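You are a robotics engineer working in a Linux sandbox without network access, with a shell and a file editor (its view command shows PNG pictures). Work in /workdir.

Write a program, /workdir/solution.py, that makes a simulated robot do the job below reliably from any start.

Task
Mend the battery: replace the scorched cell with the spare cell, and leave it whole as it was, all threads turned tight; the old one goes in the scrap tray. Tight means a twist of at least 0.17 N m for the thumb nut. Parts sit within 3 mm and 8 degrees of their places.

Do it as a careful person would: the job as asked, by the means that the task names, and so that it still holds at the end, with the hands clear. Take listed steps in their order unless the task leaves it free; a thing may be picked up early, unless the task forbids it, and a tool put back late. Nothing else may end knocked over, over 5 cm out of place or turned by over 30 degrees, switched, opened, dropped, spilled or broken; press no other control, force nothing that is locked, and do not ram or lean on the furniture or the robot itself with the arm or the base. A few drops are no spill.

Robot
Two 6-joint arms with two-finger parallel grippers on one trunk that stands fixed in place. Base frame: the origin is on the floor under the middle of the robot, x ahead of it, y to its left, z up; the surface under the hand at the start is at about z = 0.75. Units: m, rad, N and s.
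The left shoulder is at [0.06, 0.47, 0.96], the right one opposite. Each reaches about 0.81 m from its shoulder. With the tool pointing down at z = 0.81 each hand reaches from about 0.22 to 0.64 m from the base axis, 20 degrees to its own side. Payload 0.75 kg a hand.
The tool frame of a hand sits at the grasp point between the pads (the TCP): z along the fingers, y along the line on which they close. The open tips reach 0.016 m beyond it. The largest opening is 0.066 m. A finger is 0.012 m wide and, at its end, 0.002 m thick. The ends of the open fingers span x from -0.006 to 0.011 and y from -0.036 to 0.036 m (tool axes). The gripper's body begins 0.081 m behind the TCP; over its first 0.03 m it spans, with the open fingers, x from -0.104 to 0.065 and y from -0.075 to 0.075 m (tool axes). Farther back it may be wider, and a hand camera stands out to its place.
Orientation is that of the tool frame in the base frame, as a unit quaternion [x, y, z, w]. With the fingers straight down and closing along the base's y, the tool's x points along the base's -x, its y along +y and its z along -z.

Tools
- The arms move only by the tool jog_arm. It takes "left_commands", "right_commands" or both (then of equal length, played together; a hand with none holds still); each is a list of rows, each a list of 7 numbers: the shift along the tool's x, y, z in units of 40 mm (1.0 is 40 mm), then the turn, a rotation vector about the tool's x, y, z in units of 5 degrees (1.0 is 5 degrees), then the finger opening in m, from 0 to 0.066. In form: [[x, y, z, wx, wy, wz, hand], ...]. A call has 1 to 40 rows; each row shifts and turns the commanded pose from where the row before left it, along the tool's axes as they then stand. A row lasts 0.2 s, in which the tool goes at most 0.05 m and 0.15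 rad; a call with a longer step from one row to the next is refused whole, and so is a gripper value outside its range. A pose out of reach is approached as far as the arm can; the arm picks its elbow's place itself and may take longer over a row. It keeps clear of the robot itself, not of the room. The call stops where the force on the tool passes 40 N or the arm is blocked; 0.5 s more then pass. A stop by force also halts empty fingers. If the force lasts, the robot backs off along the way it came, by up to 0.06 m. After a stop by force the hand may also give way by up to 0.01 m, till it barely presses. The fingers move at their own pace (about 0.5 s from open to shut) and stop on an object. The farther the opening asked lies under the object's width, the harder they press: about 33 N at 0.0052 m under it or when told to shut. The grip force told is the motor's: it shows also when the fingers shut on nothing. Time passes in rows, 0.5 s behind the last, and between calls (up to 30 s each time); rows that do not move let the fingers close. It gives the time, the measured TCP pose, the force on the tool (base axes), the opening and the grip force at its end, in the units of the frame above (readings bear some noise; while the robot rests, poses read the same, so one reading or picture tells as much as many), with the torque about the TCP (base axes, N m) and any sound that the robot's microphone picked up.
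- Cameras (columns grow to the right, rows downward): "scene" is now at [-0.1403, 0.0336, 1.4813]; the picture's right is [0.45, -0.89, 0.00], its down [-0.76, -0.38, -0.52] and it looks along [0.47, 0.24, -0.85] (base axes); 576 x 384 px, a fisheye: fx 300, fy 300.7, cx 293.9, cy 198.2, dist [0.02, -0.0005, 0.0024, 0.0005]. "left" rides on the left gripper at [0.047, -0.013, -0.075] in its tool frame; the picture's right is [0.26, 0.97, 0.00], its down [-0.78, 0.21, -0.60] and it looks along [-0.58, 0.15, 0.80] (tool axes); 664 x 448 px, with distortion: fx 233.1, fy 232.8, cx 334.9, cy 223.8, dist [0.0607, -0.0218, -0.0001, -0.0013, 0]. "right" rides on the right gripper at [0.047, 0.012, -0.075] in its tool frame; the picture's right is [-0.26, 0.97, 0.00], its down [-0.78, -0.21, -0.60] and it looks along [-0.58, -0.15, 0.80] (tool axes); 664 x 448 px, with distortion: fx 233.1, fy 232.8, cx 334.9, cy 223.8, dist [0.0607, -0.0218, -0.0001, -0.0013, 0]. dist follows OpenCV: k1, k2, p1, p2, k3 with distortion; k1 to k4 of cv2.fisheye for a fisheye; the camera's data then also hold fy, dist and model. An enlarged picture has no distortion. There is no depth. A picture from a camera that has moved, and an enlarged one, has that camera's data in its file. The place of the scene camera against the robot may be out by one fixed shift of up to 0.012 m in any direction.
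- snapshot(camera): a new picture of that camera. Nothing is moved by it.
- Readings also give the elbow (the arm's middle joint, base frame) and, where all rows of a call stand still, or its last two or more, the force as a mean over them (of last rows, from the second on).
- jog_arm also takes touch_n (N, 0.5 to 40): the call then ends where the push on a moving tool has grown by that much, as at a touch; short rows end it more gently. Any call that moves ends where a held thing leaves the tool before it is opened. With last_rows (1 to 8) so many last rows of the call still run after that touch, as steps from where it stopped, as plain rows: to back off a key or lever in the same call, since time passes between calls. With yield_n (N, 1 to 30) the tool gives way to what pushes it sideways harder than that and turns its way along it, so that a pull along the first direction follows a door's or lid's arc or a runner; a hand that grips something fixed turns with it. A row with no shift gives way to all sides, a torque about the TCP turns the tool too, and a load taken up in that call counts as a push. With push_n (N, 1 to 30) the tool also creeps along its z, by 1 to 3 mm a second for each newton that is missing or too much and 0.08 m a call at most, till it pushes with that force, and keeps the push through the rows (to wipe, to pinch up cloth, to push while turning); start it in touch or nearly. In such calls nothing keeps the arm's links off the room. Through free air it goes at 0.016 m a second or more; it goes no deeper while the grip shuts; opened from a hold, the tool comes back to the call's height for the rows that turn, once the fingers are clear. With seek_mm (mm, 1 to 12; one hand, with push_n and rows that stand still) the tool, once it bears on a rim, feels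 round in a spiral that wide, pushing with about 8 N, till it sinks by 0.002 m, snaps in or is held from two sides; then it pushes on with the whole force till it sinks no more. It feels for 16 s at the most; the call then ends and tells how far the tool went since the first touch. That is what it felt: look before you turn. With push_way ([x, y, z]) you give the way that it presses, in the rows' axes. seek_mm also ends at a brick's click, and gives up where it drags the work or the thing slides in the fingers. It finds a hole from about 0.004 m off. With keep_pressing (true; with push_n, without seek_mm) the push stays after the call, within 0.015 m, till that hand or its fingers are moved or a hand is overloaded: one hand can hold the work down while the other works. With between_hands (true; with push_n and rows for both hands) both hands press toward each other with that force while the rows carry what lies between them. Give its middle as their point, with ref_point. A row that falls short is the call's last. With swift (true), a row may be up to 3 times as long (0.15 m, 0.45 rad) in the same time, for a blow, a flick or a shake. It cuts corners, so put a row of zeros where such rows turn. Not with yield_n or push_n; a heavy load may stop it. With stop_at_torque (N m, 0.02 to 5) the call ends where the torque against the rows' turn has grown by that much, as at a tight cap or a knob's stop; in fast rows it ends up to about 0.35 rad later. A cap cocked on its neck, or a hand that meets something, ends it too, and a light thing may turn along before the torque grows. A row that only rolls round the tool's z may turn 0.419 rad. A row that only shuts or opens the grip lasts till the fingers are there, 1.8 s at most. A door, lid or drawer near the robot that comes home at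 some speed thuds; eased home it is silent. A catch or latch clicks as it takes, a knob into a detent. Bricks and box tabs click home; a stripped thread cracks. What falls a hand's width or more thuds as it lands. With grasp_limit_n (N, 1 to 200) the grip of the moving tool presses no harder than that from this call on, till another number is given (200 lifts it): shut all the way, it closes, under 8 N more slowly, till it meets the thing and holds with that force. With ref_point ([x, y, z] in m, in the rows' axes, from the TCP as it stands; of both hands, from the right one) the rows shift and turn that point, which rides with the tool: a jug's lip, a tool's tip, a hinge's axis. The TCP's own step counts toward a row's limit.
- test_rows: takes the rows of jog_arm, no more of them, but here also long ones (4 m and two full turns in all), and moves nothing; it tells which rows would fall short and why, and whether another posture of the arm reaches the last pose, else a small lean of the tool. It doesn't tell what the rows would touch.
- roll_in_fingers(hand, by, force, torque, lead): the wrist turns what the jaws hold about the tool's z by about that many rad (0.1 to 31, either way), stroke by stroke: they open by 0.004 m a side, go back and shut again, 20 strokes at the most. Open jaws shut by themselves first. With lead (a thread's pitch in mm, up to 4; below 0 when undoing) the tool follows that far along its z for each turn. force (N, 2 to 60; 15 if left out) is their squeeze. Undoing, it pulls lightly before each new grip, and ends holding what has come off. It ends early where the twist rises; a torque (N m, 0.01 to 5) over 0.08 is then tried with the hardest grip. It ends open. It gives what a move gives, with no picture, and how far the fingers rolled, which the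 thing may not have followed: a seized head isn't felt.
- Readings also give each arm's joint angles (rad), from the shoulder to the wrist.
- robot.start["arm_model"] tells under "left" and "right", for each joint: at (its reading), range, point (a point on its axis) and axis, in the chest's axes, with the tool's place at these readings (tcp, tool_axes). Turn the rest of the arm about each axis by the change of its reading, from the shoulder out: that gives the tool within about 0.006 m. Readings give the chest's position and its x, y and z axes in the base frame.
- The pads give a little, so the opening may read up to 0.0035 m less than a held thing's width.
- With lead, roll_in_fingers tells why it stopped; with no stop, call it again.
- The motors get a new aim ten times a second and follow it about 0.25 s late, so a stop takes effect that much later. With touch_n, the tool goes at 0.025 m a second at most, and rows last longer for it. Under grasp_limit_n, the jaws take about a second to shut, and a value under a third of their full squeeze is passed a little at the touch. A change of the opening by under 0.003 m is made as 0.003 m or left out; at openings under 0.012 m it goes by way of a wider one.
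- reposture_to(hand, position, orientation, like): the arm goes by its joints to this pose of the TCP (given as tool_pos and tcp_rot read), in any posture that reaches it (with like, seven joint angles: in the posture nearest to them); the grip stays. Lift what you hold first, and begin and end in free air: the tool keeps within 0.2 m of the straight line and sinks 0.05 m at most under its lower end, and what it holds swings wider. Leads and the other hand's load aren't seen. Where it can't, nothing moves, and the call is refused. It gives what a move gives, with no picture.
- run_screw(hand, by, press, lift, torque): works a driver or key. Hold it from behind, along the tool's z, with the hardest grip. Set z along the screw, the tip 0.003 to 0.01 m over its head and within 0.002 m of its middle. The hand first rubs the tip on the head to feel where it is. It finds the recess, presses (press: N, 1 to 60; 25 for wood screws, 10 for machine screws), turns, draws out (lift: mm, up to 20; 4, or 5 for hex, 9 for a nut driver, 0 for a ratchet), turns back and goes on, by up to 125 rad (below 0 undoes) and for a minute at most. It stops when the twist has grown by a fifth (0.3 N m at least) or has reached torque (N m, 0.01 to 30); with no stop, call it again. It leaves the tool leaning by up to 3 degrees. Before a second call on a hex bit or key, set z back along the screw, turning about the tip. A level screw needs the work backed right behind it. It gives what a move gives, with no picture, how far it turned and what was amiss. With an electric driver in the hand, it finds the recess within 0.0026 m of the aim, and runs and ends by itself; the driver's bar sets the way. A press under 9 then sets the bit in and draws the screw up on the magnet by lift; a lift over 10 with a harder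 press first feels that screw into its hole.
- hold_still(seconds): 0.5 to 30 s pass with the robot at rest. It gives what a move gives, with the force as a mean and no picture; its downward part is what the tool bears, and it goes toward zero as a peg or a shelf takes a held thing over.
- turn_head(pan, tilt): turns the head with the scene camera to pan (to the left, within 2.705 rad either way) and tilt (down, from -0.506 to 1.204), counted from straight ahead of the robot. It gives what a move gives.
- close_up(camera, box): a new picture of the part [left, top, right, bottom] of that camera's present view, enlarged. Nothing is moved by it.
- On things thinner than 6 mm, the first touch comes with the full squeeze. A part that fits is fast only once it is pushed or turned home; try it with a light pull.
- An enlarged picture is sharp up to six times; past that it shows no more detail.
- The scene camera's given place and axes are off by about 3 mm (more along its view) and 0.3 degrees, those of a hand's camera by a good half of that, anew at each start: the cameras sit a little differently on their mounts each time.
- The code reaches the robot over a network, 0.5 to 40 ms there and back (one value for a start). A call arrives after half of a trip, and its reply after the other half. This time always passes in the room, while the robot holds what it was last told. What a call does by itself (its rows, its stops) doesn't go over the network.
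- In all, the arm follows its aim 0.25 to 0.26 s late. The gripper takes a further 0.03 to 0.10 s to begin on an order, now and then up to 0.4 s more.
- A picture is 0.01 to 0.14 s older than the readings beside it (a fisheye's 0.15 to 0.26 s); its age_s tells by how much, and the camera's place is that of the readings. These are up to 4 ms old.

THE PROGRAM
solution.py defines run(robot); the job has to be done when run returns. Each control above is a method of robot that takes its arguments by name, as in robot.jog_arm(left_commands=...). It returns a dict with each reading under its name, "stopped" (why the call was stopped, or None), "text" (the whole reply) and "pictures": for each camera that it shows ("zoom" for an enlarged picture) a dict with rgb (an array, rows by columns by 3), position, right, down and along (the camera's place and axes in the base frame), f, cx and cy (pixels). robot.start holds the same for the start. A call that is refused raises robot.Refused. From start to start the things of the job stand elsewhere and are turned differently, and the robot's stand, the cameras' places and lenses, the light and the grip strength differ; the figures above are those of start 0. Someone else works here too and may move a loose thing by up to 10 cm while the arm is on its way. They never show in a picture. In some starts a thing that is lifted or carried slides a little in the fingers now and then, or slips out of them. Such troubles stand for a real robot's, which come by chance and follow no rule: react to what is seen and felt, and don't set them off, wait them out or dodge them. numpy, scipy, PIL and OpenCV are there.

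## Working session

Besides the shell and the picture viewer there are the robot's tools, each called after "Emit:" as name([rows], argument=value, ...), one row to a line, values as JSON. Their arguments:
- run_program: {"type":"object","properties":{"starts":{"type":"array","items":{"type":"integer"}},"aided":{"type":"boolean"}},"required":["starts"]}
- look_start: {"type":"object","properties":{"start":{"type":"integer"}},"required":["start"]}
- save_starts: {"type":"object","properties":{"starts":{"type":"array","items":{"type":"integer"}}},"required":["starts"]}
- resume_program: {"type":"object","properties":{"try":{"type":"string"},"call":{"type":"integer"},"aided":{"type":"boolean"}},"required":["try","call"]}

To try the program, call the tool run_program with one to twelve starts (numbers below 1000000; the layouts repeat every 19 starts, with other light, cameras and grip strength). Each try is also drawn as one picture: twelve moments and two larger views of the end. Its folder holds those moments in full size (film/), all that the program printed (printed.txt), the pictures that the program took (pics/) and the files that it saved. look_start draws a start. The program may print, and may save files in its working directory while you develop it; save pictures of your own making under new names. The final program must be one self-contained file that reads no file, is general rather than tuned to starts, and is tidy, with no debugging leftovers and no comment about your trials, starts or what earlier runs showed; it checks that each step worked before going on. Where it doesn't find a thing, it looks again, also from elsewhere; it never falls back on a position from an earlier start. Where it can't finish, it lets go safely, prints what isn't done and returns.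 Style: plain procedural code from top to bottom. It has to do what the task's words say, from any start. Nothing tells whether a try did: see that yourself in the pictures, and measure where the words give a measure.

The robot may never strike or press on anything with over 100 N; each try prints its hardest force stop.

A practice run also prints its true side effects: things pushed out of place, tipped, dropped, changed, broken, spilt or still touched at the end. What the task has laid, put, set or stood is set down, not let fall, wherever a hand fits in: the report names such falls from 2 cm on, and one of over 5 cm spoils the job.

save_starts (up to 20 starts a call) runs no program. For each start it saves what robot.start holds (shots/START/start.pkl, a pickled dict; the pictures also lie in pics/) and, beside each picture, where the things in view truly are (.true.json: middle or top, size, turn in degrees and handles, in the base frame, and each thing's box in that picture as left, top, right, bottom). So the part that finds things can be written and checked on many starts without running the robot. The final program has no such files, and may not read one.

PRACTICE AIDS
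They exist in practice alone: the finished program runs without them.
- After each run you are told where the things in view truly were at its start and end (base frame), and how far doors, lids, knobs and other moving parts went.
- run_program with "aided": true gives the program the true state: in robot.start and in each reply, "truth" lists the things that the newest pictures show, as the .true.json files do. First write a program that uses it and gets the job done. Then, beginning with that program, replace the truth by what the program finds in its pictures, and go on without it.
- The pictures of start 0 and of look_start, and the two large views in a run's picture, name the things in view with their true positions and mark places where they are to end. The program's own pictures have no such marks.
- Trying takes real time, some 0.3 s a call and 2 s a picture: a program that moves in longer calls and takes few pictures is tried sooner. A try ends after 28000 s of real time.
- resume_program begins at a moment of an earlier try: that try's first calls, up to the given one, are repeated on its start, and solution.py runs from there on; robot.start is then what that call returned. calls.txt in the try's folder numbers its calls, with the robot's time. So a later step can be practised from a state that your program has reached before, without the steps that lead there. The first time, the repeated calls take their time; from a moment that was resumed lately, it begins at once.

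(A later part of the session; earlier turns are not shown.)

```bash
cd /workdir && ls src dev runs | head -150 && wc -l src/*.py && cat solution.py && cat /tmp/dry1.sh
```

```text
dev:
__pycache__
arm.py
build.py
cellrel.py
core.py
crop.py
dbg.py
dims.py
dry.py
edit.py
errfit.py
ex.py
fing.py
fr.py
lg.sh
lib.py
modes.json
nutrel.py
ov.py
probe1.py
q.py
refit.py
rel.py
res.py
scan.py
sol_break.py
sol_find.py
sol_job.py
sol_trouble.py
t1.py
t10.py
t11.py
t12.py
t13.py
t14.py
t15.py
t16.py
t17.py
t18.py
t19.py
t2.py
t20.py
t21.py
t3.py
t4.py
t5.py
t6.py
t7.py
t8.py
t9.py
tw.py
vis.py

runs:
002_start1
003_start1
004_start1
005_start1
005_start3
006_start1
007_start1
008_start1
009_start1
010_start1
010_start3
010_start5
011_start1
011_start3
012_start1
012_start2
012_start3
012_start4
013_start0
013_start13
013_start17
013_start9
014_start1
014_start12
014_start6
014_start7
015_start1
015_start10
015_start17
016_start1
016_start10
016_start14
016_start17
016_start4
016_start8
017_start1
017_start17
018_start17
019_start14
020_start14
021_start14
022_start19
022_start21
022_start22
022_start24
022_start25
022_start26
022_start27
022_start28
022_start31
022_start32
022_start34
022_start37
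023_start28
024_start28
025_start28
026_start38
026_start39
026_start41
026_start42
026_start44
026_start45
026_start47
026_start48
026_start49
026_start50
026_start53
026_start55
027_start38
027_start41
027_start44
027_start48
027_start59
027_start62
027_start65
027_start70
027_start71
027_start73
027_start74
027_start75
028_start29
028_start36
028_start40
028_start43
028_start44
028_start46
028_start48
028_start53
028_start56
028_start64
028_start65
028_start74
029_start44
029_start56
029_start74
  107 src/a_base.py
   71 src/b_shapes.py
  232 src/c_fit.py
  159 src/d_arm.py
  116 src/e_room.py
  201 src/f_see.py
  227 src/g_survey.py
  132 src/h_plan.py
  156 src/i_handle.py
  117 src/j_nuts.py
  134 src/k_job.py
 1652 total
import sys; sys.path.insert(0,'/workdir/dev')
from dbg import *
def job(robot):
    S['max_recover']=8
    core.run(robot)
def run(robot): guarded(job,robot)
#!/bin/bash
cd /workdir; echo "$1: $(python dev/dry.py runs/$1/cp_found.pkl PLAN,PRINT 2>&1 | awk '/PLAN/{ if($4=="scorched"||$4=="spare") printf "%s-%s ", $4,$7; next} {print}' | tail -3 | tr '\n' ' ')"
```

```bash
cd /workdir && cat src/a_base.py src/b_shapes.py src/c_fit.py
```

```text
"""Mends the battery pack: swaps its scorched cell for the spare one and closes the pack again.

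The program keeps a model of the things (WORLD) and lays it over the pictures, edge on edge.
That tells where each thing is, and where a hand truly is, which its readings only roughly do.
"""
from itertools import chain

import cv2
import numpy as np
from scipy.spatial.transform import Rotation

A = np.array
MM = 0.001
DEG = np.pi / 180
UP = A([0.0, 0.0, 1.0])

WORLD = {}  # name -> pose "T", "shape" and, if it rides on another thing or a hand, "on"
ARMS = {}  # side -> commanded pose and opening, and what is known of that arm's errors
NOW = {}  # the robot and its latest readings


class Mishap(Exception):
    """A step did not go as planned, so the things have to be looked at anew."""


# ---------------------------------------------------------------- poses

def unit(v):
    return v / np.maximum(np.linalg.norm(v, axis=-1, keepdims=True), 1e-12)


def turn(vector):
    return Rotation.from_rotvec(np.asarray(vector, float)).as_matrix()


def turn_of(R):
    return Rotation.from_matrix(R).as_rotvec()


def about_y(angle):
    return A([[np.cos(angle), 0, np.sin(angle)], [0, 1, 0], [-np.sin(angle), 0, np.cos(angle)]])


def about_z(angle):
    return A([[np.cos(angle), -np.sin(angle), 0], [np.sin(angle), np.cos(angle), 0], [0, 0, 1]])


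def pose(p=(0, 0, 0), R=np.eye(3)):
    T = np.eye(4)
    T[:3, :3], T[:3, 3] = R, p
    return T


NOWHERE = pose([0, 0, 9])


def inv(T):
    return pose(-T[:3, :3].T @ T[:3, 3], T[:3, :3].T)


def carry(T, X):
    return np.asarray(X, float) @ T[:3, :3].T + T[:3, 3]


def nudge(T, d):
    """T shifted by d[:3] and turned about its own origin by d[3:], both in base axes."""
    return pose(T[:3, 3] + d[:3], turn(d[3:]) @ T[:3, :3])


def between(T0, T1):
    return np.r_[T1[:3, 3] - T0[:3, 3], turn_of(T1[:3, :3] @ T0[:3, :3].T)]


def above(T, height):
    return pose(T[:3, 3] + height * UP, T[:3, :3])


def heading(v):
    return np.arctan2(v[1], v[0])


def at(name):
    return WORLD[name]["T"]


def family(name):
    """The thing and all that it rides on."""
    return [name] + (family(WORLD[name]["on"]) if WORLD[name].get("on") else [])


def riders(name):
    return [other for other in WORLD if name in family(other)]


def load(side):
    return [name for name in WORLD if WORLD[name].get("on") == side]


def place(name, T):
    """Gives a thing a new pose in the model, and takes along what rides on it."""
    shift = T @ inv(at(name))
    for other in riders(name):
        moved = shift @ at(other)
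        u, _, v = np.linalg.svd(moved[:3, :3])
        WORLD[other]["T"] = pose(moved[:3, 3], u @ v)


# ---------------------------------------------------------------- shapes of the things (mm)

def prism(colour, hx, hy, z0, z1, r=0.0, x=0.0, y=0.0, edges="tbs"):
    """An upright block with rounded corners. edges: whether its top, bottom and sides are sought."""
    steps = 8 if r >= 3 else 4 if r else 0
    ring = []
    for k, (sx, sy) in enumerate([(1, 1), (-1, 1), (-1, -1), (1, -1)]):
        for a in np.linspace(0, np.pi / 2, steps + 1) + k * np.pi / 2:
            ring.append([x + sx * (hx - r) + r * np.cos(a), y + sy * (hy - r) + r * np.sin(a)])
    ring = A(ring) * MM
    ring = ring[np.linalg.norm(np.roll(ring, -1, 0) - ring, axis=1) > 1e-6]
    side = np.roll(ring, -1, 0) - ring
    length = np.linalg.norm(side, axis=1)
    along = np.c_[unit(side), np.zeros(len(ring))]
    normals = np.r_[np.cross(along, UP), [UP, -UP]]
    ends = np.cumsum(length)
    count = int(ends[-1] / np.clip(ends[-1] / 48, 1 * MM, 4 * MM))
    way = (np.arange(count) + 0.5) * ends[-1] / count
    k = np.searchsorted(ends, way)
    rim = ring[k] + along[k, :2] * (way - ends[k] + length[k])[:, None]
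    levels = [z for z, name in ((z1, "t"), (z0, "b")) if name in edges]
    return dict(colour=colour, ring=ring, normals=normals, z=(z0 * MM, z1 * MM), r=r * MM, sides="s" in edges,
                limits=np.r_[np.sum(normals[:-2, :2] * ring, 1), z1 * MM, -z0 * MM],
                middle=A([x, y, (z0 + z1) / 2]) * MM, half=A([hx, hy, (z1 - z0) / 2]) * MM,
                points=np.concatenate([np.zeros((0, 3))] + [np.c_[rim, np.full(count, z * MM)] for z in levels]),
                tangents=np.tile(along[k], (len(levels), 1)))


def disc(colour, r, z0, z1, x=0.0, y=0.0, edges="tbs"):
    return prism(colour, r, r, z0, z1, r, x, y, edges)


TABLE_TOP, MAT_TOP = 0.75, 0.756
SLOTS = (57, 19, -19, -57)
POSTS = (88, -88)
CELLS = ("first cell", "second cell", "third cell", "fourth cell")
NUTS = {"nut on the red post": POSTS[0], "nut on the black post": POSTS[1]}
SLOT_FLOOR, SLOT_TOP, POST_TOP, COVER_TOP, STUD_TOP = 9.7, 37.9, 75, 85, 91
CELL_LENGTH, CELL_RADIUS = 65, 9
SMALL = ("cell", "nut")  # the kinds of things that are small and glossy

MAT = [prism("teal", 74.8, 199.8, -6, 0, 2), disc("black", 14, 0, 14, -10, 165),
       disc("hole", 10, 14, 14.05, -10, 165, edges="")]
# The sides of the holder's steel plate mirror the mat.
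HOLDER = [prism("teal", 41.4, 109.4, 0, 7.6, edges=""), prism("any", 41.4, 109.4, 7.6, 7.7, edges="t"),
          prism("blue", 20, 97.9, 7.7, SLOT_TOP, 3, edges="ts"),
          disc("red", 6.9, SLOT_TOP, POST_TOP, y=POSTS[0]), disc("black", 6.9, SLOT_TOP, POST_TOP, y=POSTS[1])]
HOLDER += [disc("hole", 3, POST_TOP, STUD_TOP, y=y, edges="") for y in POSTS]
HOLDER += [prism(("red", "black")[k % 2], 0.05, 15, 18, 33.8, x=-20.05, y=y) for k, y in enumerate(SLOTS)]
HOLDER += [disc("black", 9.7, SLOT_TOP, SLOT_TOP + 0.05, y=y, edges="t") for y in SLOTS]
BOARD = [prism("green", 15, 98, 0, 2), prism("yellow", 7.9, 12.7, 2, 22.1)]
BOARD += [disc("any", 2.6, 22.1, 22.15, y=y, edges="t") for y in (6, -6)]
BOARD += [prism("any", 7, 1.25, 22.1, 22.15, y=y, edges="t") for y in (11.6, -11.6)]
COVER = [prism("blue", 21.9, 100.8, 0.2, 7.9, 4), prism("black", 9.5, 14.6, 7.9, 7.95, edges="t")]
NUT = [disc("black", 8.5, 0, 4), disc("black", 12.33, 4, 12.75)]
TRAY = [prism("red", 62, 42, 0, 4, 6, edges="")]
TRAY += [prism("red", 58, 1.5, 4, 28, y=y, edges="t") for y in (43.5, -43.5)]
TRAY += [prism("red", 1.5, 38, 4, 28, x=x, edges="t") for x in (63.5, -63.5)]
TRAY += [disc("hole", 6, 4, 28, x, y, edges="") for x in (59, -59) for y in (39, -39)]
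# What the hands keep out of, seen from the mat: the leaflet beyond its end and the bench gear behind it.
SURROUNDINGS = [prism("any", 160, 250, -6, 270, x=10, y=-469), prism("any", 150, 700, -6, 90, x=350)]
PLATFORM = [prism("any", 200, 700, 0, 835, x=-22)]  # the robot's own, in the base frame


def cell_shape(scorched=False):
    """A cell about its middle, with its plus end towards z."""
    body, band, button = ("brown", "brown", "white") if scorched else ("green", "red", "any")
    return [disc(body, CELL_RADIUS, -32.3, 25.7), disc(band, CELL_RADIUS, 25.7, 31.6),
            disc(button, 4.3, 31.6, 32.4, edges="t"), disc("any", CELL_RADIUS - 0.1, -32.4, -32.3, edges="")]


# ---------------------------------------------------------------- laying the model over a picture

COLOURS = ["any", "blue", "teal", "green", "yellow", "red", "black", "brown", "white"]


def ramp(v, low, high):
    return np.clip((v - low) / (high - low), 0, 1)


def colour_maps(rgb):
    """How much each pixel looks like each of COLOURS, from 0 to 1."""
    hue, sat, val = cv2.split(cv2.cvtColor(rgb / np.float32(255), cv2.COLOR_RGB2HSV))
    sat = sat * val / (val + 0.04)

    def near(middle, full, none):
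        return ramp(np.abs((hue - middle + 180) % 360 - 180), none, full)

    black = ramp(val, 0.42, 0.3) * ramp(sat * val, 0.13, 0.07)
    return np.stack([0 * hue,
                     near(217, 16, 28) * ramp(sat, 0.35, 0.55),
                     near(167, 13, 22) * ramp(sat, 0.17, 0.28),
                     near(126, 22, 34) * ramp(sat, 0.25, 0.4),
                     near(52, 12, 22) * ramp(sat, 0.4, 0.6),
                     near(2, 14, 26) * ramp(sat, 0.3, 0.5) * ramp(val, 0.12, 0.22),
                     black,
                     np.maximum(black, near(29, 9, 16) * ramp(sat, 0.14, 0.24) * ramp(val, 0.7, 0.6)),
                     ramp(val, 0.35, 0.5) * ramp(sat, 0.3, 0.18)], -1)


def pixels(view, C):
    """Pixels of points given in the camera's frame."""
    depth = np.maximum(C[..., 2], 1e-4)
    x, y = C[..., 0] / depth, C[..., 1] / depth
    r2 = x * x + y * y
    if view.get("model") == "fisheye":
        r = np.sqrt(r2) + 1e-12
        a = np.arctan(r)
        s = a * (1 + sum(k * a ** (2 * i + 2) for i, k in enumerate(view["dist"]))) / r
        x, y = x * s, y * s
    elif view.get("model") == "radial":
        k1, k2, p1, p2, k3 = view["dist"]
        r2 = np.minimum(r2, 3.3)
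        s = 1 + k1 * r2 + k2 * r2 ** 2 + k3 * r2 ** 3
        x, y = x * s + 2 * p1 * x * y + p2 * (r2 + 2 * x * x), y * s + p1 * (r2 + 2 * y * y) + 2 * p2 * x * y
    return np.stack([view["f"] * x + view["cx"], view.get("fy", view["f"]) * y + view["cy"]], -1)


def camera_pose(view):
    return at(view["node"]) @ view["mount"]


def project(view, X):
    return pixels(view, carry(inv(camera_pose(view)), X))


def cast(names, eye, rays):
    """What the rays meet first: its distance, its colour and its number among all pieces."""
    depth = np.full(len(rays), 9.0)
    colour = np.zeros(len(rays), int)
    which = np.full(len(rays), -1)
    number = -1
    for name in names:
        back = inv(at(name))
        o, d = carry(back, eye), rays @ back[:3, :3].T
        for piece in WORLD[name]["shape"]:
            number += 1
            to = piece["middle"] - o
            near = np.flatnonzero(to @ to - (d @ to) ** 2 < piece["half"] @ piece["half"])
            slope = d[near] @ piece["normals"].T + 1e-12
            s = (piece["limits"] - piece["normals"] @ o) / slope
            first = np.where(slope < 0, s, -9).max(1)
            hit = (first < np.where(slope > 0, s, 9).min(1)) & (first > 0) & (first < depth[near])
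            depth[near[hit]] = first[hit]
            colour[near[hit]] = COLOURS.index(piece["colour"]) if piece["colour"] in COLOURS else -1
            which[near[hit]] = number
    return depth, colour, which


def edge_points(view, used):
    """Points on the edges of the used things that this view should show, with the colours beside them."""
    names = [n for n in WORLD if WORLD[n].get("shape")]
    C = camera_pose(view)
    eye = C[:3, 3]
    X, along, owner, own = [np.zeros((0, 3))], [np.zeros((0, 3))], [], []
    number = -1
    for name in names:
        T = at(name)
        o = carry(inv(T), eye)
        for piece in WORLD[name]["shape"]:
            number += 1
            if name not in used:
                continue
            points, tangents = piece["points"], piece["tangents"]
            if piece["sides"]:
                facing = piece["normals"][:-2] @ o > piece["limits"][:-2]
                z0, z1 = piece["z"]
                count = max(2, int((z1 - z0) / (2 * MM)))
                heights = z0 + (np.arange(count) + 0.5) * (z1 - z0) / count
                for corner in piece["ring"][facing != np.roll(facing, 1)]:
                    points = np.r_[points, np.c_[np.tile(corner, (count, 1)), heights]]
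                    tangents = np.r_[tangents, np.tile(UP, (count, 1))]
            X.append(carry(T, points))
            along.append(tangents @ T[:3, :3].T)
            owner += [name] * len(points)
            own += [number] * len(points)
    X, along, owner, own = np.concatenate(X), np.concatenate(along), A(owner), A(own)
    local = carry(inv(C), X)
    u = pixels(view, local)
    height, width = view["rgb"].shape[:2]
    keep = (local[:, 2] > 0.01) & (u.min(1) > 4) & (u[:, 0] < width - 5) & (u[:, 1] < height - 5)
    keep &= np.linalg.norm(np.cross(unit(X - eye), along), axis=1) > 0.2
    if "free" in view:
        keep[keep] = view["free"][u[keep, 1].astype(int), u[keep, 0].astype(int)] > 0
    X, along, owner, own, u = X[keep], along[keep], owner[keep], own[keep], u[keep]
    far = np.linalg.norm(X - eye, axis=1)
    across = unit(np.cross(X - eye, along))
    scale = np.linalg.norm(project(view, X + 1e-4 * across) - u, axis=1) / 1e-4
    grain = np.maximum(1, scale * 0.3 * MM)
    aside = across * (np.sqrt(grain) / scale)[:, None]
    rays = np.concatenate([unit(X + k * aside - eye) for k in (-2.5, -0.4, 0.4, 2.5)])
    depth, colour, which = (v.reshape(4, -1) for v in cast(names, eye, rays))
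    glossy = A([WORLD[name]["kind"] in SMALL and view["close"] for name in owner], bool)
    keep = (colour[0] == colour[1]) & (colour[2] == colour[3]) & (colour[1] != colour[2]) & (colour.min(0) >= 0)
    keep &= ((which[1] == own) | (which[2] == own)) & (np.maximum(depth[1], depth[2]) > far - 2 * MM)
    keep &= (which[1] == own) | (depth[1] > far - 2 * MM)
    keep &= (which[2] == own) | (depth[2] > far - 2 * MM)
    return dict(X=X[keep], along=along[keep], across=across[keep], owner=owner[keep], own=own[keep],
                before=colour[1, keep], after=colour[2, keep], grain=grain[keep], glossy=glossy[keep])


def find_edges(view, marks, reach):
    """Looks for each edge point within reach steps across its edge; gives the lines found."""
    X = marks["X"]
    u = project(view, X)
    t = unit(project(view, X + 1e-4 * marks["along"]) - u)
    n = np.c_[-t[:, 1], t[:, 0]]
    n *= np.sign(np.sum(n * (project(view, X + 1e-4 * marks["across"]) - u), 1))[:, None]
    if not len(X):
        return dict(marks, u=u, n=n, found=np.zeros(0, bool))
    pace = np.sqrt(marks["grain"])[:, None]
    steps = np.arange(-reach - 4, reach + 5)
    grid = u[:, None] + steps[None, :, None] * (pace * n)[:, None]
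    strip = sum(cv2.remap(view["rgb"], np.float32(grid + k * (pace * t)[:, None]), None, cv2.INTER_LINEAR,
                          borderMode=cv2.BORDER_REPLICATE) for k in (-1, 0, 1)) / 3
    maps, rows, size = colour_maps(strip), np.arange(len(X)), 2 * reach + 1

    def sides(values):
        return [sum(values[:, k + j:k + j + size] for j in range(3)) / 3 for k in (1, 5)]

    lead = maps[rows, :, marks["before"]] - maps[rows, :, marks["after"]]
    score = np.subtract(*sides(lead)) / ((marks["before"] > 0).astype(float) + (marks["after"] > 0))[:, None]
    # A colour in deep shade passes for black too; there the darker side is the black one.
    black, brown = COLOURS.index("black"), COLOURS.index("brown")
    darker = -np.subtract(*sides(np.log(strip.max(-1) + 10)))
    for colour, blackness, sign in zip((marks["before"], marks["after"]), sides(maps[..., black]), (1, -1)):
        score = np.maximum(score, np.isin(colour, (black, brown))[:, None] * blackness * 0.9 * np.tanh(4 * sign * darker))
    # The rim of a glossy thing mirrors what lies beyond it; there the sharpest step is the edge.
    level = np.log(strip + 10)
    step = np.linalg.norm(1.5 * (level[:, 5:-3] - level[:, 3:-5]) - 0.5 * (level[:, 7:-1] - level[:, 1:-7]), axis=-1)
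    score = np.where(marks["glossy"][:, None], 0.5 * np.maximum(score, 0) + 0.8 * step / (step + 0.06), score)
    best = np.argmax(score - 0.25 * np.abs(steps[4:-4]) / max(reach, 4), 1)
    found = score[rows, best] > 0.5
    for _ in range(2):
        part = strip[rows[:, None], best[:, None] + np.arange(1, 8)]
        first, last = part[:, :2].mean(1), part[:, -2:].mean(1)
        contrast = np.sum((last - first) ** 2, 1) + 1e-6
        share = np.sum((part[:, 1:-1] - first[:, None]) * (last - first)[:, None], 2) / contrast[:, None]
        fine = np.clip(2.5 - share.sum(1), -2, 2)
        shift = best - reach + fine
        best = np.clip(np.round(best + fine).astype(int), 0, size - 1)
    return dict(marks, u=u + shift[:, None] * pace * n, n=n, found=found & (contrast > np.where(marks["glossy"], 5, 10) ** 2))


def slopes(view, lines, free):
    """How far each edge point misses its line, in grains, and how that changes as the free things move."""
    X = np.zeros((len(lines["owner"]), 3))
    for name in set(lines["owner"]):
        mine = lines["owner"] == name
        X[mine] = carry(at(name), lines["local"][mine])
    u, n = project(view, X), lines["n"] / lines["grain"][:, None]
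    miss = np.sum((u - lines["u"]) * n, 1)
    g = np.stack([np.sum((project(view, X + 1e-5 * e) - u) * n, 1) / 1e-5 for e in np.eye(3)], 1)
    J = np.zeros((len(X), 6 * len(free)))
    for k, name in enumerate(free):
        sign = np.isin(lines["owner"], riders(name)) - float(name in family(view["node"]))
        J[:, 6 * k:6 * k + 6] = sign[:, None] * np.c_[g, np.cross(X - at(name)[:3, 3], g)]
    return miss, J


def fit(views, used, free, reaches=(12, 6, 3, 3)):
    """Moves the free things till the edges of the used ones lie where the views show them.

    free gives each one's spread: three in mm and three in degrees, in the axes of what carries it.
    Gives, for each used thing, how many of its edge points were found in place and how many were sought."""
    def carrier(name):
        return at(WORLD[name]["on"]) if WORLD[name].get("on") else np.eye(4)

    first = {name: inv(carrier(name)) @ at(name) for name in free}
    for reach in reaches:
        every = []
        for view in views:
            lines = find_edges(view, edge_points(view, used), reach)
            lines["local"] = np.zeros_like(lines["X"])
            for name in set(lines["owner"]):
                mine = lines["owner"] == name
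                lines["local"][mine] = carry(inv(at(name)), lines["X"][mine])
            every.append(lines)
        for width in np.geomspace(reach, max(reach / 5, 0.7), 5):
            H, b = np.zeros((6 * len(free),) * 2), np.zeros(6 * len(free))
            for view, lines in zip(views, every):
                lines["miss"], J = slopes(view, lines, free)
                w = lines["found"] / (1 + (lines["miss"] / width) ** 2) ** 2 / max(1, width) ** 2
                H += J.T @ (J * w[:, None])
                b -= J.T @ (w * lines["miss"])
            for k, (name, spread) in enumerate(free.items()):
                T0 = carrier(name) @ first[name]
                axes = np.kron(np.eye(2), carrier(name)[:3, :3])
                W = axes @ np.diag((A(spread) * np.repeat([MM, DEG], 3)) ** -2.0) @ axes.T
                H[6 * k:6 * k + 6, 6 * k:6 * k + 6] += W
                b[6 * k:6 * k + 6] -= W @ between(T0, at(name))
            step = np.linalg.solve(H, b).reshape(-1, 6)
            for name, d in sorted(zip(free, step), key=lambda item: -len(family(item[0]))):
                place(name, nudge(at(name), d))
    tally = {}
    for name in used:
        good = sum(np.sum((l["owner"] == name) & l["found"] & (np.abs(l["miss"]) < 2)) for l in every)
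        tally[name] = (int(good), int(sum(np.sum(l["owner"] == name) for l in every)))
    for view, lines in zip(views, every):
        view["lines"] = lines
    return tally
```

```bash
cd /workdir && cat src/d_arm.py src/e_room.py src/f_see.py
```

```text
# ---------------------------------------------------------------- the arms

SIDES = ("right", "left")
OTHER = {"right": "left", "left": "right"}
SHOULDER = {"left": A([0.06, 0.47, 0.96]), "right": A([0.06, -0.47, 0.96])}
UPPER_ARM, FOREARM, HAND = 0.30594, 0.3, 0.1997
LOWEST = A([-120, -40, 34, -125, 16, -169]) * DEG
HIGHEST = A([120, 76, 150, 125, 119, 169]) * DEG
OPEN = 0.066
YAWS = np.arange(-180, 180, 15) * DEG


def tool(point, yaw, tilt=0.0, pad=(0, 0, 0)):
    """The hand over a point, with pad (mm, its own axes) on it. It leans towards yaw, its camera's far side."""
    R = about_z(yaw) @ about_y(np.pi + tilt)
    return pose(point - R @ pad * MM, R)


def forward(side, q):
    upper = about_z(q[0]) @ about_y(q[1])
    fore = upper @ about_y(q[2])
    R = fore @ about_z(q[3]) @ about_y(q[4]) @ about_z(q[5])
    return pose(SHOULDER[side] + UPPER_ARM * upper[:, 2] + FOREARM * fore[:, 2] + HAND * R[:, 2], R)


def joints(side, T):
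    w = T[:3, 3] - HAND * T[:3, 2] - SHOULDER[side]
    elbow = np.arccos(np.clip((w @ w - UPPER_ARM ** 2 - FOREARM ** 2) / (2 * UPPER_ARM * FOREARM), -1, 1))
    lean = np.arctan2(np.hypot(*w[:2]), w[2]) - np.arctan2(np.sin(elbow), UPPER_ARM / FOREARM + np.cos(elbow))
    M = (about_z(heading(w)) @ about_y(lean + elbow)).T @ T[:3, :3]
    return A([heading(w), lean, elbow, heading(M[:, 2]), np.arccos(min(M[2, 2], 1)), np.arctan2(M[2, 1], -M[2, 0])])


def true_pose(side, q):
    """Where the hand truly is at these joint readings."""
    return nudge(forward(side, q + ARMS[side]["offsets"]), ARMS[side]["error"])


def joints_for(side, T):
    """The joint readings at which the hand truly is at T."""
    return joints(side, nudge(T, -ARMS[side]["error"])) - ARMS[side]["offsets"]


def in_reach(side, T):
    q = joints_for(side, T)
    return np.all((LOWEST < q) & (q < HIGHEST))


def reading(side):
    return pose(NOW[side + "_tool_pos"], Rotation.from_quat(NOW[side + "_tcp_rot"]).as_matrix())


def note(reply):
    NOW.update(reply)
    for side in SIDES:
        place(side, true_pose(side, joints(side, reading(side))))


def calibrate(side):
    """Takes the hand's pose in the model as true, and finds the joint offsets that best explain all such poses."""
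    arm, q = ARMS[side], joints(side, reading(side))
    slope = A([between(reading(side), forward(side, q + 1e-6 * e)) / 1e-6 for e in np.eye(6)]).T
    equations = np.c_[slope, np.eye(6, 3), between(reading(side), at(side))]
    arm["seen"][tuple(np.round(q / (20 * DEG)))] = equations / np.repeat([1 * MM, 0.3 * DEG], 3)[:, None]
    every = np.concatenate([*arm["seen"].values(), np.eye(9, 10) / np.repeat([2 * DEG, 8 * MM], [6, 3])[:, None]])
    arm["offsets"] = np.linalg.lstsq(every[:, :9], every[:, 9], rcond=None)[0][:6]
    arm["error"] = between(forward(side, q + arm["offsets"]), at(side))


def lag(side, q, way):
    """How far each joint stays from its command while it turns in the given way: sag and friction."""
    out = UPPER_ARM * np.sin(q[1]) + FOREARM * np.sin(q[1] + q[2])
    friction = A([0.13, 0.35 + 1.75 * out, 0.3, 0.1, 0.17, 0.1])
    return ARMS[side]["bias"] + (A([0, 3 * out - 0.85, 0, 0, 0, 0]) - way * friction) * DEG


def play(side, rows, **options):
    """Plays rows and one at rest. Tells whether they ran to their end, if the options ask for a stop."""
    rows = [[*map(float, row), float(ARMS[side]["gap"])] for row in rows + [np.zeros(6)]]
    for first in range(0, len(rows), 40):
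        note(NOW["robot"].jog_arm(**{side + "_commands": rows[first:first + 40]}, **options))
        if NOW["stopped"]:
            ARMS[side]["aim"] = reading(side)
            if not options:
                raise Mishap(f"the {side} arm was {NOW['stopped']}")
            return False
    return True


def rows_to(side, q, way):
    """The rows that bring the joints to q when they turn in the given way."""
    T0, T = ARMS[side]["aim"], forward(side, q - lag(side, q, way))
    ARMS[side]["aim"] = T
    shift, spin = T[:3, 3] - T0[:3, 3], turn_of(T0[:3, :3].T @ T[:3, :3])
    count = int(max(np.linalg.norm(shift) / 0.048, np.linalg.norm(spin) / 0.147)) + 1
    return [np.r_[shift @ T0[:3, :3] @ turn(spin * k / count) / 0.04, spin / (5 * DEG)] / count for k in range(count)]


def line(side, q0, q1, pace):
    """Joint angles along the straight line from q0 to q1, the wrist rolling within its range."""
    T0, T1 = forward(side, q0), forward(side, q1)
    shift, spin = T1[:3, 3] - T0[:3, 3], np.cross(T0[:3, 2], T1[:3, 2])
    spin = unit(spin) * np.arctan2(np.linalg.norm(spin), T0[:3, 2] @ T1[:3, 2])
    count = int(max(np.linalg.norm(shift) / pace, np.hypot(np.linalg.norm(spin), q1[5] - q0[5]) / 0.125)) + 1
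    return [np.r_[joints(side, pose(T0[:3, 3] + s * shift, turn(s * spin) @ T0[:3, :3]))[:5],
                  q0[5] + s * (q1[5] - q0[5])] for s in np.arange(1, count + 1) / count]


def path(side, goals, pace):
    steps = [joints(side, reading(side))]
    for goal in goals:
        steps += line(side, steps[-1], joints_for(side, goal), pace)
    return steps


def move(side, *goals, pace=0.025, touching=False, **options):
    """Takes the hand through the goals, making up for the joints' lag, which it learns in free air."""
    steps = path(side, goals, pace)
    rows, way = [], np.zeros(6)
    for before, q in zip(steps, steps[1:]):
        way = np.clip(way + (q - before) / (0.1 * DEG), -1, 1)
        rows += rows_to(side, q, way)
    done = play(side, rows, **options)
    if done and np.linalg.norm(between(reading(side), forward(side, steps[-1]))[:3]) > 0.022:
        q = joints(side, reading(side))
        ARMS[side]["aim"] = forward(side, q - lag(side, q, 0))
        raise Mishap(f"the {side} arm fell short")
    if done and not touching:
        ARMS[side]["bias"] += np.clip(0.4 * (joints(side, reading(side)) - steps[-1]), -0.5 * DEG, 0.5 * DEG)
    return done


def settle(side, T, across=0.7, along=1.5, tries=6):
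    """Moves to T till the hand is within so many mm of it, across and along the upright."""
    for _ in range(tries):
        miss = between(at(side), T)
        if np.hypot(*miss[:2]) < across * MM and abs(miss[2]) < along * MM and np.linalg.norm(miss[3:]) < 0.8 * DEG:
            break
        move(side, T, pace=0.01)


def rest(side, down=0.0):
    """Takes the strain off the joints, so that they stay where they are or only lean down by so much."""
    play(side, rows_to(side, joints_for(side, above(at(side), -down)), 0))


def roll(side, angle, step=0.41, **options):
    """Rolls the hand, which points down, about itself: anticlockwise from above."""
    count = int(abs(angle) / step) + 1
    ARMS[side]["aim"] = ARMS[side]["aim"] @ pose(R=about_z(-angle))
    return play(side, [A([0, 0, 0, 0, 0, -angle / count / (5 * DEG)])] * count, **options)


def grip(side, gap):
    ARMS[side]["gap"] = gap
    play(side, [])
    return NOW[side + "_finger_gap"]


# ---------------------------------------------------------------- keeping clear

# Cross sections (z, x from, x to, y from, y to) in mm: a finger from its inner face, and the parts of the body.
FINGER = [(16, -3, 10, 0, 3), (-8, -10, 15, 0, 13), (-25, -16, 25, 0, 22), (-45, -20, 31, 0, 27), (-81, -20, 25, 0, 27)]
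BODY = [[(-81, -35, 35, -75, 75), (-112, -35, 35, -75, 75)], [(-81, -104, 65, -28, 28), (-140, -104, 40, -28, 28)],
        [(-63, 35, 60, -25, 25), (-81, 35, 60, -25, 25)], [(-112, -40, 40, -40, 40), (-230, -40, 40, -40, 40)]]
MARGINS = A([[-80, -25, 0], [12, 9, 4]]) * MM  # the room that the hand needs, by the place along it


def skin(sections, spacing):
    """Points on the surface through these cross sections."""
    points = []
    for first, last in zip(A(sections, float), A(sections[1:], float)):
        for z, x0, x1, y0, y1 in np.linspace(first, last, int(abs(last[0] - first[0]) / spacing) + 2):
            xs, ys = (np.linspace(a, b, int((b - a) / spacing) + 2) for a, b in ((x0, x1), (y0, y1)))
            points += [(x, y, z) for x in xs for y in ys if z == sections[0][0] or x in (x0, x1) or y in (y0, y1)]
    return A(points) * MM


FINGER_SKIN = skin(FINGER, 9)
BODY_SKIN = np.concatenate([skin(part, 18) for part in BODY])


def fingers(gap):
    one = FINGER_SKIN + [0, gap / 2, 0]
    return np.r_[one, one * [1, -1, 1]]


def outline(name):
    """Points on a thing and on what rides on it, in its own frame."""
    points = [np.zeros((0, 3))]
    for other in riders(name):
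        for piece in WORLD[other].get("shape", []):
            rim = piece["points"][::2, :2]
            heights = np.linspace(*piece["z"], int(piece["half"][2] / (5 * MM)) + 2)
            points += [carry(inv(at(name)) @ at(other), np.c_[rim, np.full(len(rim), z)]) for z in heights]
    return np.concatenate(points)


def distance(X, skip=()):
    """How near each point comes to the things that stand about or to the space under them."""
    nearest = np.full(len(X), 1.0)
    low, high = X.min(0), X.max(0)
    for name, thing in WORLD.items():
        if name in skip or family(name)[-1] in SIDES:
            continue
        for piece in thing.get("shape", []) + thing.get("solid", []):
            middle = carry(thing["T"], piece["middle"])
            if piece["half"].min() < 0.1 * MM or \
                    np.linalg.norm(middle - np.clip(middle, low, high)) > np.linalg.norm(piece["half"]) + 0.04:
                continue
            out = np.abs((X - middle) @ thing["T"][:3, :3]) - piece["half"]
            if abs(thing["T"][2, 2]) > 0.99:
                out[X[:, 2] < middle[2], 2] = 0
            flat = np.linalg.norm(np.maximum(out[:, :2] + piece["r"], 0), axis=1) - piece["r"]
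            nearest = np.minimum(nearest, np.hypot(np.maximum(flat, 0), np.maximum(out[:, 2], 0)))
    return nearest


def room(X, skip=()):
    return min(distance(X, skip).min(), X[:, 2].min() - TABLE_TOP)


def crowding(side, T, gap, skip=()):
    """How hemmed in the hand is at T, the things to skip aside; infinite if it has no room or does not reach.

    After setbacks less room will do."""
    if not in_reach(side, T) or joints_for(side, above(T, 0.04))[2] < 22 * DEG:
        return np.inf
    points = np.r_[BODY_SKIN, fingers(gap)]
    X = carry(above(T, 0.003), points)
    needed = np.interp(points[:, 2], *MARGINS) * (1 - 0.12 * NOW["setbacks"])
    spare = np.minimum(distance(X, skip), X[:, 2] - TABLE_TOP) - needed
    return 0.005 / (spare[points[:, 2] < -0.01].min() + 0.002) if spare.min() > 0 else np.inf


def strain(side, T):
    """How awkward a pose is for an arm: a leaning hand, a stretched elbow, a straight or twisted wrist."""
    q = joints_for(side, T)
    if not np.all((LOWEST < q) & (q < HIGHEST)):
        return np.inf
    return (np.arccos(min(-T[2, 2], 1)) / (30 * DEG) + max(0, 55 - q[2] / DEG) / 15 + max(0, 30 - q[4] / DEG) / 15
            + (q[3] ** 2 + q[5] ** 2) / 6)


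def travel(side, goal):
    """Takes the hand up, over and down to the goal, no higher than it and its load need."""
    X = np.r_[BODY_SKIN, fingers(NOW[side + "_finger_gap"]), fingers(ARMS[side]["gap"]), outline(side)]
    for height in np.arange(0, 0.32, 0.02):
        level = min(at(side)[2, 3], goal[2, 3]) + height
        tops = [pose([*T[:2, 3], max(level, T[2, 3])], T[:3, :3]) for T in (at(side), goal)]
        tops = [drawn_in(side, T) for T in tops]
        steps = line(side, joints_for(side, tops[0]), joints_for(side, tops[1]), 0.015)
        if all(room(carry(true_pose(side, q), X)) > 0.018 for q in steps):
            move(side, tops[0], tops[0], tops[1], tops[1], goal)
            return
    raise RuntimeError(f"the {side} hand has no free way")


def drawn_in(side, T):
    """T, brought towards the shoulder if the arm would be stretched out there."""
    while joints_for(side, T)[2] < 22 * DEG:
        T = pose(T[:3, 3] + 0.005 * unit((SHOULDER[side] - T[:3, 3]) * [1, 1, 0]), T[:3, :3])
    return T


def parked(side, swing=35 * DEG):
    yaw = swing if side == "right" else -swing
    return tool(SHOULDER[side] + about_z(yaw) @ [0.24, 0, 0.13], yaw)


def park(side):
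    if np.linalg.norm(at(side)[:3, 3] - parked(side)[:3, 3]) > 0.03:
        travel(side, parked(side))


# ---------------------------------------------------------------- looking

# Corners of a finger's rubber face (mm, from its inner side), and the edges between them that show clearly.
FINGER_CORNERS = A([[8.63, 0.6, 16.91], [-1.3, 0.22, 15.95], [-17.34, 4.46, -30], [13.6, 11.61, -8]])
FINGER_EDGES = [(0, 1, 0.15, 0.85, 8), (1, 2, 0.05, 0.95, 20), (0, 3, 0.1, 0.95, 20)]

# How far a pose may be off: three spreads in mm and three in degrees.
ON_A_SURFACE = [5, 5, 0.01, 0.01, 0.01, 5]
LYING = [5, 5, 1.5, 2, 2, 5]
FALLEN = [5, 5, 5, 8, 8, 8]
IN_THE_PACK = [0.3, 0.3, 1, 0.3, 0.3, 0.3]
IN_HAND = [2, 0.5, 2, 1.5, 4, 1.5]
STILL_IN_HAND = [2, 0.5, 0.15, 1.5, 4, 1.5]
HAND_SPREAD = [6, 6, 6, 3, 3, 3]
SCENE_SPREAD = [0.01, 0.01, 8, 0.2, 0.2, 0.01]
FAR, NEAR, CLOSE = (32, 24, 12, 6, 3, 3), (14, 7, 3, 3), (6, 3, 3)

PLAN_STEP = 0.002
PLAN = np.stack(np.meshgrid(np.arange(0.1, 0.8, PLAN_STEP), np.arange(-0.55, 0.65, PLAN_STEP), indexing="ij"), -1)


def white_balance(rgb):
    """The gains that make the table, the largest light thing in view, look as it should."""
    light = rgb[rgb.max(-1) < 252] + 1.0
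    light = light[light.min(1) >= np.percentile(light.min(1), 80)]
    return np.float32([1.03, 1, 0.97] / np.median(light / light.mean(1, keepdims=True), 0))


def beside_fingers(view, gap):
    """The part of a hand camera's picture that its fingers leave free."""
    free = np.ones(view["rgb"].shape[:2], np.uint8)
    for sign in (-1, 1):
        for pair in zip(FINGER, FINGER[1:]):
            X = (skin(pair, 9) + [0, gap / 2 - 0.5 * MM, 1.5 * MM]) * [1, sign, 1]
            C = carry(inv(view["mount"]), X)
            u = np.clip(pixels(view, C[C[:, 2] > 0.005]), -20000, 20000)
            cv2.fillConvexPoly(free, cv2.convexHull(u.astype(np.int32)), 0)
    return free


def true_mount(view, gap):
    """Where a hand camera sits on its hand, from where it shows the fingers' edges."""
    X, along = [], []
    for sign in (1, -1):
        corners = (FINGER_CORNERS * MM + [0, gap / 2, 0]) * [1, sign, 1]
        for a, b, first, last, count in FINGER_EDGES:
            X += [corners[a] + s * (corners[b] - corners[a]) for s in np.linspace(first, last, count)]
            along += [unit(corners[b] - corners[a])] * count
    X, along = A(X), A(along)
    inside = np.c_[np.full(len(X), 0.003), np.sign(X[:, 1]) * (gap / 2 + 0.004), np.full(len(X), -0.005)]
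    across = unit(np.cross(X - view["mount"][:3, 3], along))
    across *= np.sign(np.sum(across * (X - inside), 1))[:, None]
    marks = dict(X=X, local=X, along=along, across=across, owner=np.full(len(X), "fingers"),
                 before=np.full(len(X), COLOURS.index("black")), after=np.zeros(len(X), int), grain=np.ones(len(X)),
                 glossy=np.zeros(len(X), bool))
    WORLD.update(lens=dict(T=view["mount"]), fingers=dict(T=pose()))
    loose = dict(view, node="lens", mount=pose())
    W = np.diag(np.repeat([1.5 * MM, 0.15 * DEG], 3) ** -2.0)
    for reach in (14, 8, 3, 3):
        lines = find_edges(loose, marks, reach)
        for width in np.geomspace(reach, 0.4, 6):
            miss, J = slopes(loose, lines, ["lens"])
            w = 4 * lines["found"] / (1 + (miss / width) ** 2) ** 2
            pull = J.T @ (w * miss) + W @ between(view["mount"], at("lens"))
            place("lens", nudge(at("lens"), -np.linalg.solve(J.T @ (J * w[:, None]) + W, pull)))
    del WORLD["fingers"]
    return WORLD.pop("lens")["T"]


def as_view(camera, view):
    axes = Rotation.from_matrix(A([view["right"], view["down"], view["along"]], float).T).as_matrix()
    gain = NOW.setdefault(camera + " balance", white_balance(view["rgb"]))
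    view = dict(view, node=camera, rgb=view["rgb"] * gain, close=False)
    if camera == "scene":
        WORLD.setdefault("scene", dict(T=pose(view["position"])))
        return dict(view, mount=pose(R=axes))
    arm, gap = ARMS[camera], NOW[camera + "_finger_gap"]
    if arm["mount"] is None:
        arm["mount"] = true_mount(dict(view, mount=inv(reading(camera)) @ pose(view["position"], axes)), gap)
    view["mount"] = arm["mount"]
    view["free"] = beside_fingers(view, gap)
    return view


def picture(camera):
    NOW[camera + " view"] = as_view(camera, NOW["robot"].snapshot(camera=camera)["pictures"][camera])
    return NOW[camera + " view"]


def close_up(camera, X, half):
    """An enlarged picture round the point X, of at least so many metres each way."""
    view = NOW[camera + " view"]
    height, width = view["rgb"].shape[:2]
    ways = camera_pose(view)[:3, :2].T * half
    size = np.abs(project(view, X + ways) - project(view, X - ways)).max() / 2
    size = np.clip(size, 32, height / 2 - 1) * A([1 if camera == "scene" else width / height, 1])
    middle = np.clip(project(view, X), size, [width, height] - size)
    box = [int(b) for b in (*(middle - size), *(middle + size))]
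    return as_view(camera, NOW["robot"].close_up(camera=camera, box=box)["pictures"]["zoom"])


def things():
    return [name for name in WORLD if WORLD[name].get("shape")]


def shown(count, share=0.55):
    """Whether enough of a thing's edges were found where the model has them. After setbacks fewer will do."""
    return count[0] >= max(12, (share - 0.03 * NOW["setbacks"]) * count[1])


def spread(name):
    on = WORLD[name]["on"]
    if on:
        return IN_HAND if on in SIDES else IN_THE_PACK
    return FALLEN if WORLD[name]["fallen"] else LYING if abs(at(name)[2, 2]) < 0.7 else ON_A_SURFACE


def look(side, free, zoom=(), reaches=NEAR):
    """Corrects the poses of the hand, of the loose things in view and of the free ones by the hand's camera.

    zoom gives points to enlarge. Tells for each thing how many edge points were found, and how many sought."""
    views = [dict(picture(side), close=True)]
    roots = [family(name)[-1] for name in edge_points(views[0], things())["owner"]]
    loose = {name: at(name) for name in things() if name not in ("mat", *free) and roots.count(name) > 40}
    small = [name for name in loose if WORLD[name]["kind"] in SMALL]
    # The hand comes first: while its pose is rough, the things beside would catch on the wrong edges.
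    fit(views, [name for name in things() if name not in small], {side: HAND_SPREAD, **free}, reaches[:-1])
    every = {side: HAND_SPREAD, **{name: spread(name) for name in loose}, **free}
    tally = fit(views, things(), every, CLOSE if reaches == CLOSE else NEAR)
    if len(zoom):
        views += [dict(close_up(side, X, 0.025), close=True) for X in zoom]
        if np.linalg.norm(np.subtract(views[-1]["position"], views[0]["position"])) > 0.5 * MM:
            note(NOW["robot"].hold_still(seconds=0.5))
            return look(side, free, zoom, reaches)
        tally = fit(views, things(), every, CLOSE)
    for name in small:
        if not shown(tally[name]):
            place(name, loose[name])
    calibrate(side)
    return tally


def from_above(view, z):
    """The picture laid on the plan of the table at the height z, and the points of that plan."""
    X = np.dstack([PLAN, np.full(PLAN.shape[:2], z)])
    return cv2.remap(view["rgb"], np.float32(project(view, X)), None, cv2.INTER_LINEAR, borderValue=(-1, -1, -1)), X


def unexplained(view, X, colour):
    """Whether the model has nothing of this colour where the picture shows the points."""
    eye = camera_pose(view)[:3, 3]
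    return ~np.isin(cast(things(), eye, unit(X - eye))[1], (COLOURS.index(colour), -1))


def dark_spots(view, z):
    """The points at the height z that are far darker than nearly all round them, for no known reason."""
    rgb, X = from_above(view, z)
    level = cv2.blur(np.log(np.where(rgb < 0, 0, rgb).max(-1) + 10), (7, 7))
    ring = [np.roll(level, np.int32(12 * about_z(angle)[:2, 0]), (0, 1)) for angle in YAWS]
    contrast = np.percentile(ring, 20, axis=0) - level
    X = X[(contrast > 0.4) & (contrast == cv2.dilate(contrast, np.ones((11, 11))))]
    return [(point, 0) for point in X[unexplained(view, X, "black")]]


def patches(view, colour, z, areas):
    """Middles and directions of the patches of a colour that no known thing explains, the largest first."""
    rgb, X = from_above(view, z)
    maps = colour_maps(np.maximum(rgb, 0))
    mask = (maps[..., COLOURS.index(colour)] > 0.5) & (maps[..., COLOURS.index("black")] < 0.5)
    mask[mask] = unexplained(view, X[mask], colour)
    mask = cv2.morphologyEx(np.uint8(mask), cv2.MORPH_OPEN, np.ones((2, 2)), anchor=(0, 0))
    count, labels = cv2.connectedComponents(cv2.dilate(mask, np.ones((max(3, int(areas[0] ** 0.5 / 8)),) * 2)))
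    found = []
    for k in range(1, count):
        points = PLAN[(labels == k) & (mask > 0)]
        area = len(points) * PLAN_STEP ** 2 / MM ** 2
        if areas[0] < area < areas[1]:
            middle, size, angle = cv2.minAreaRect(np.float32(points))
            found.append((area, A([*middle, z]), angle * DEG + (size[0] < size[1]) * np.pi / 2))
    return [item[1:] for item in sorted(found, key=lambda item: -item[0])]


def best_guess(view, name, guesses, reaches=FAR, free=None):
    """Tries the guessed poses of a thing on a picture and keeps the best.

    Tells how many of its edge points were found, or 0 if the picture does not show it."""
    def attempt(T, view, reaches):
        place(name, T)
        found, sought = np.sum(list(fit([view], riders(name), {name: free or spread(name)}, reaches).values()), 0)
        return found / (sought + 20), (found, sought), at(name)

    _, count, T = max((attempt(T, view, reaches) for T in guesses), key=lambda result: result[0])
    there = shown(count)
    if WORLD[name]["kind"] in SMALL and not view["close"] and shown(count, 0.25):
        # Glare may wash out its colours, and other things share them, so its outline decides.
        _, count, T = attempt(T, dict(view, close=True), CLOSE)
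        there = shown(count, 0.85)
    place(name, T if there else NOWHERE)
    return count[0] if there else 0
```

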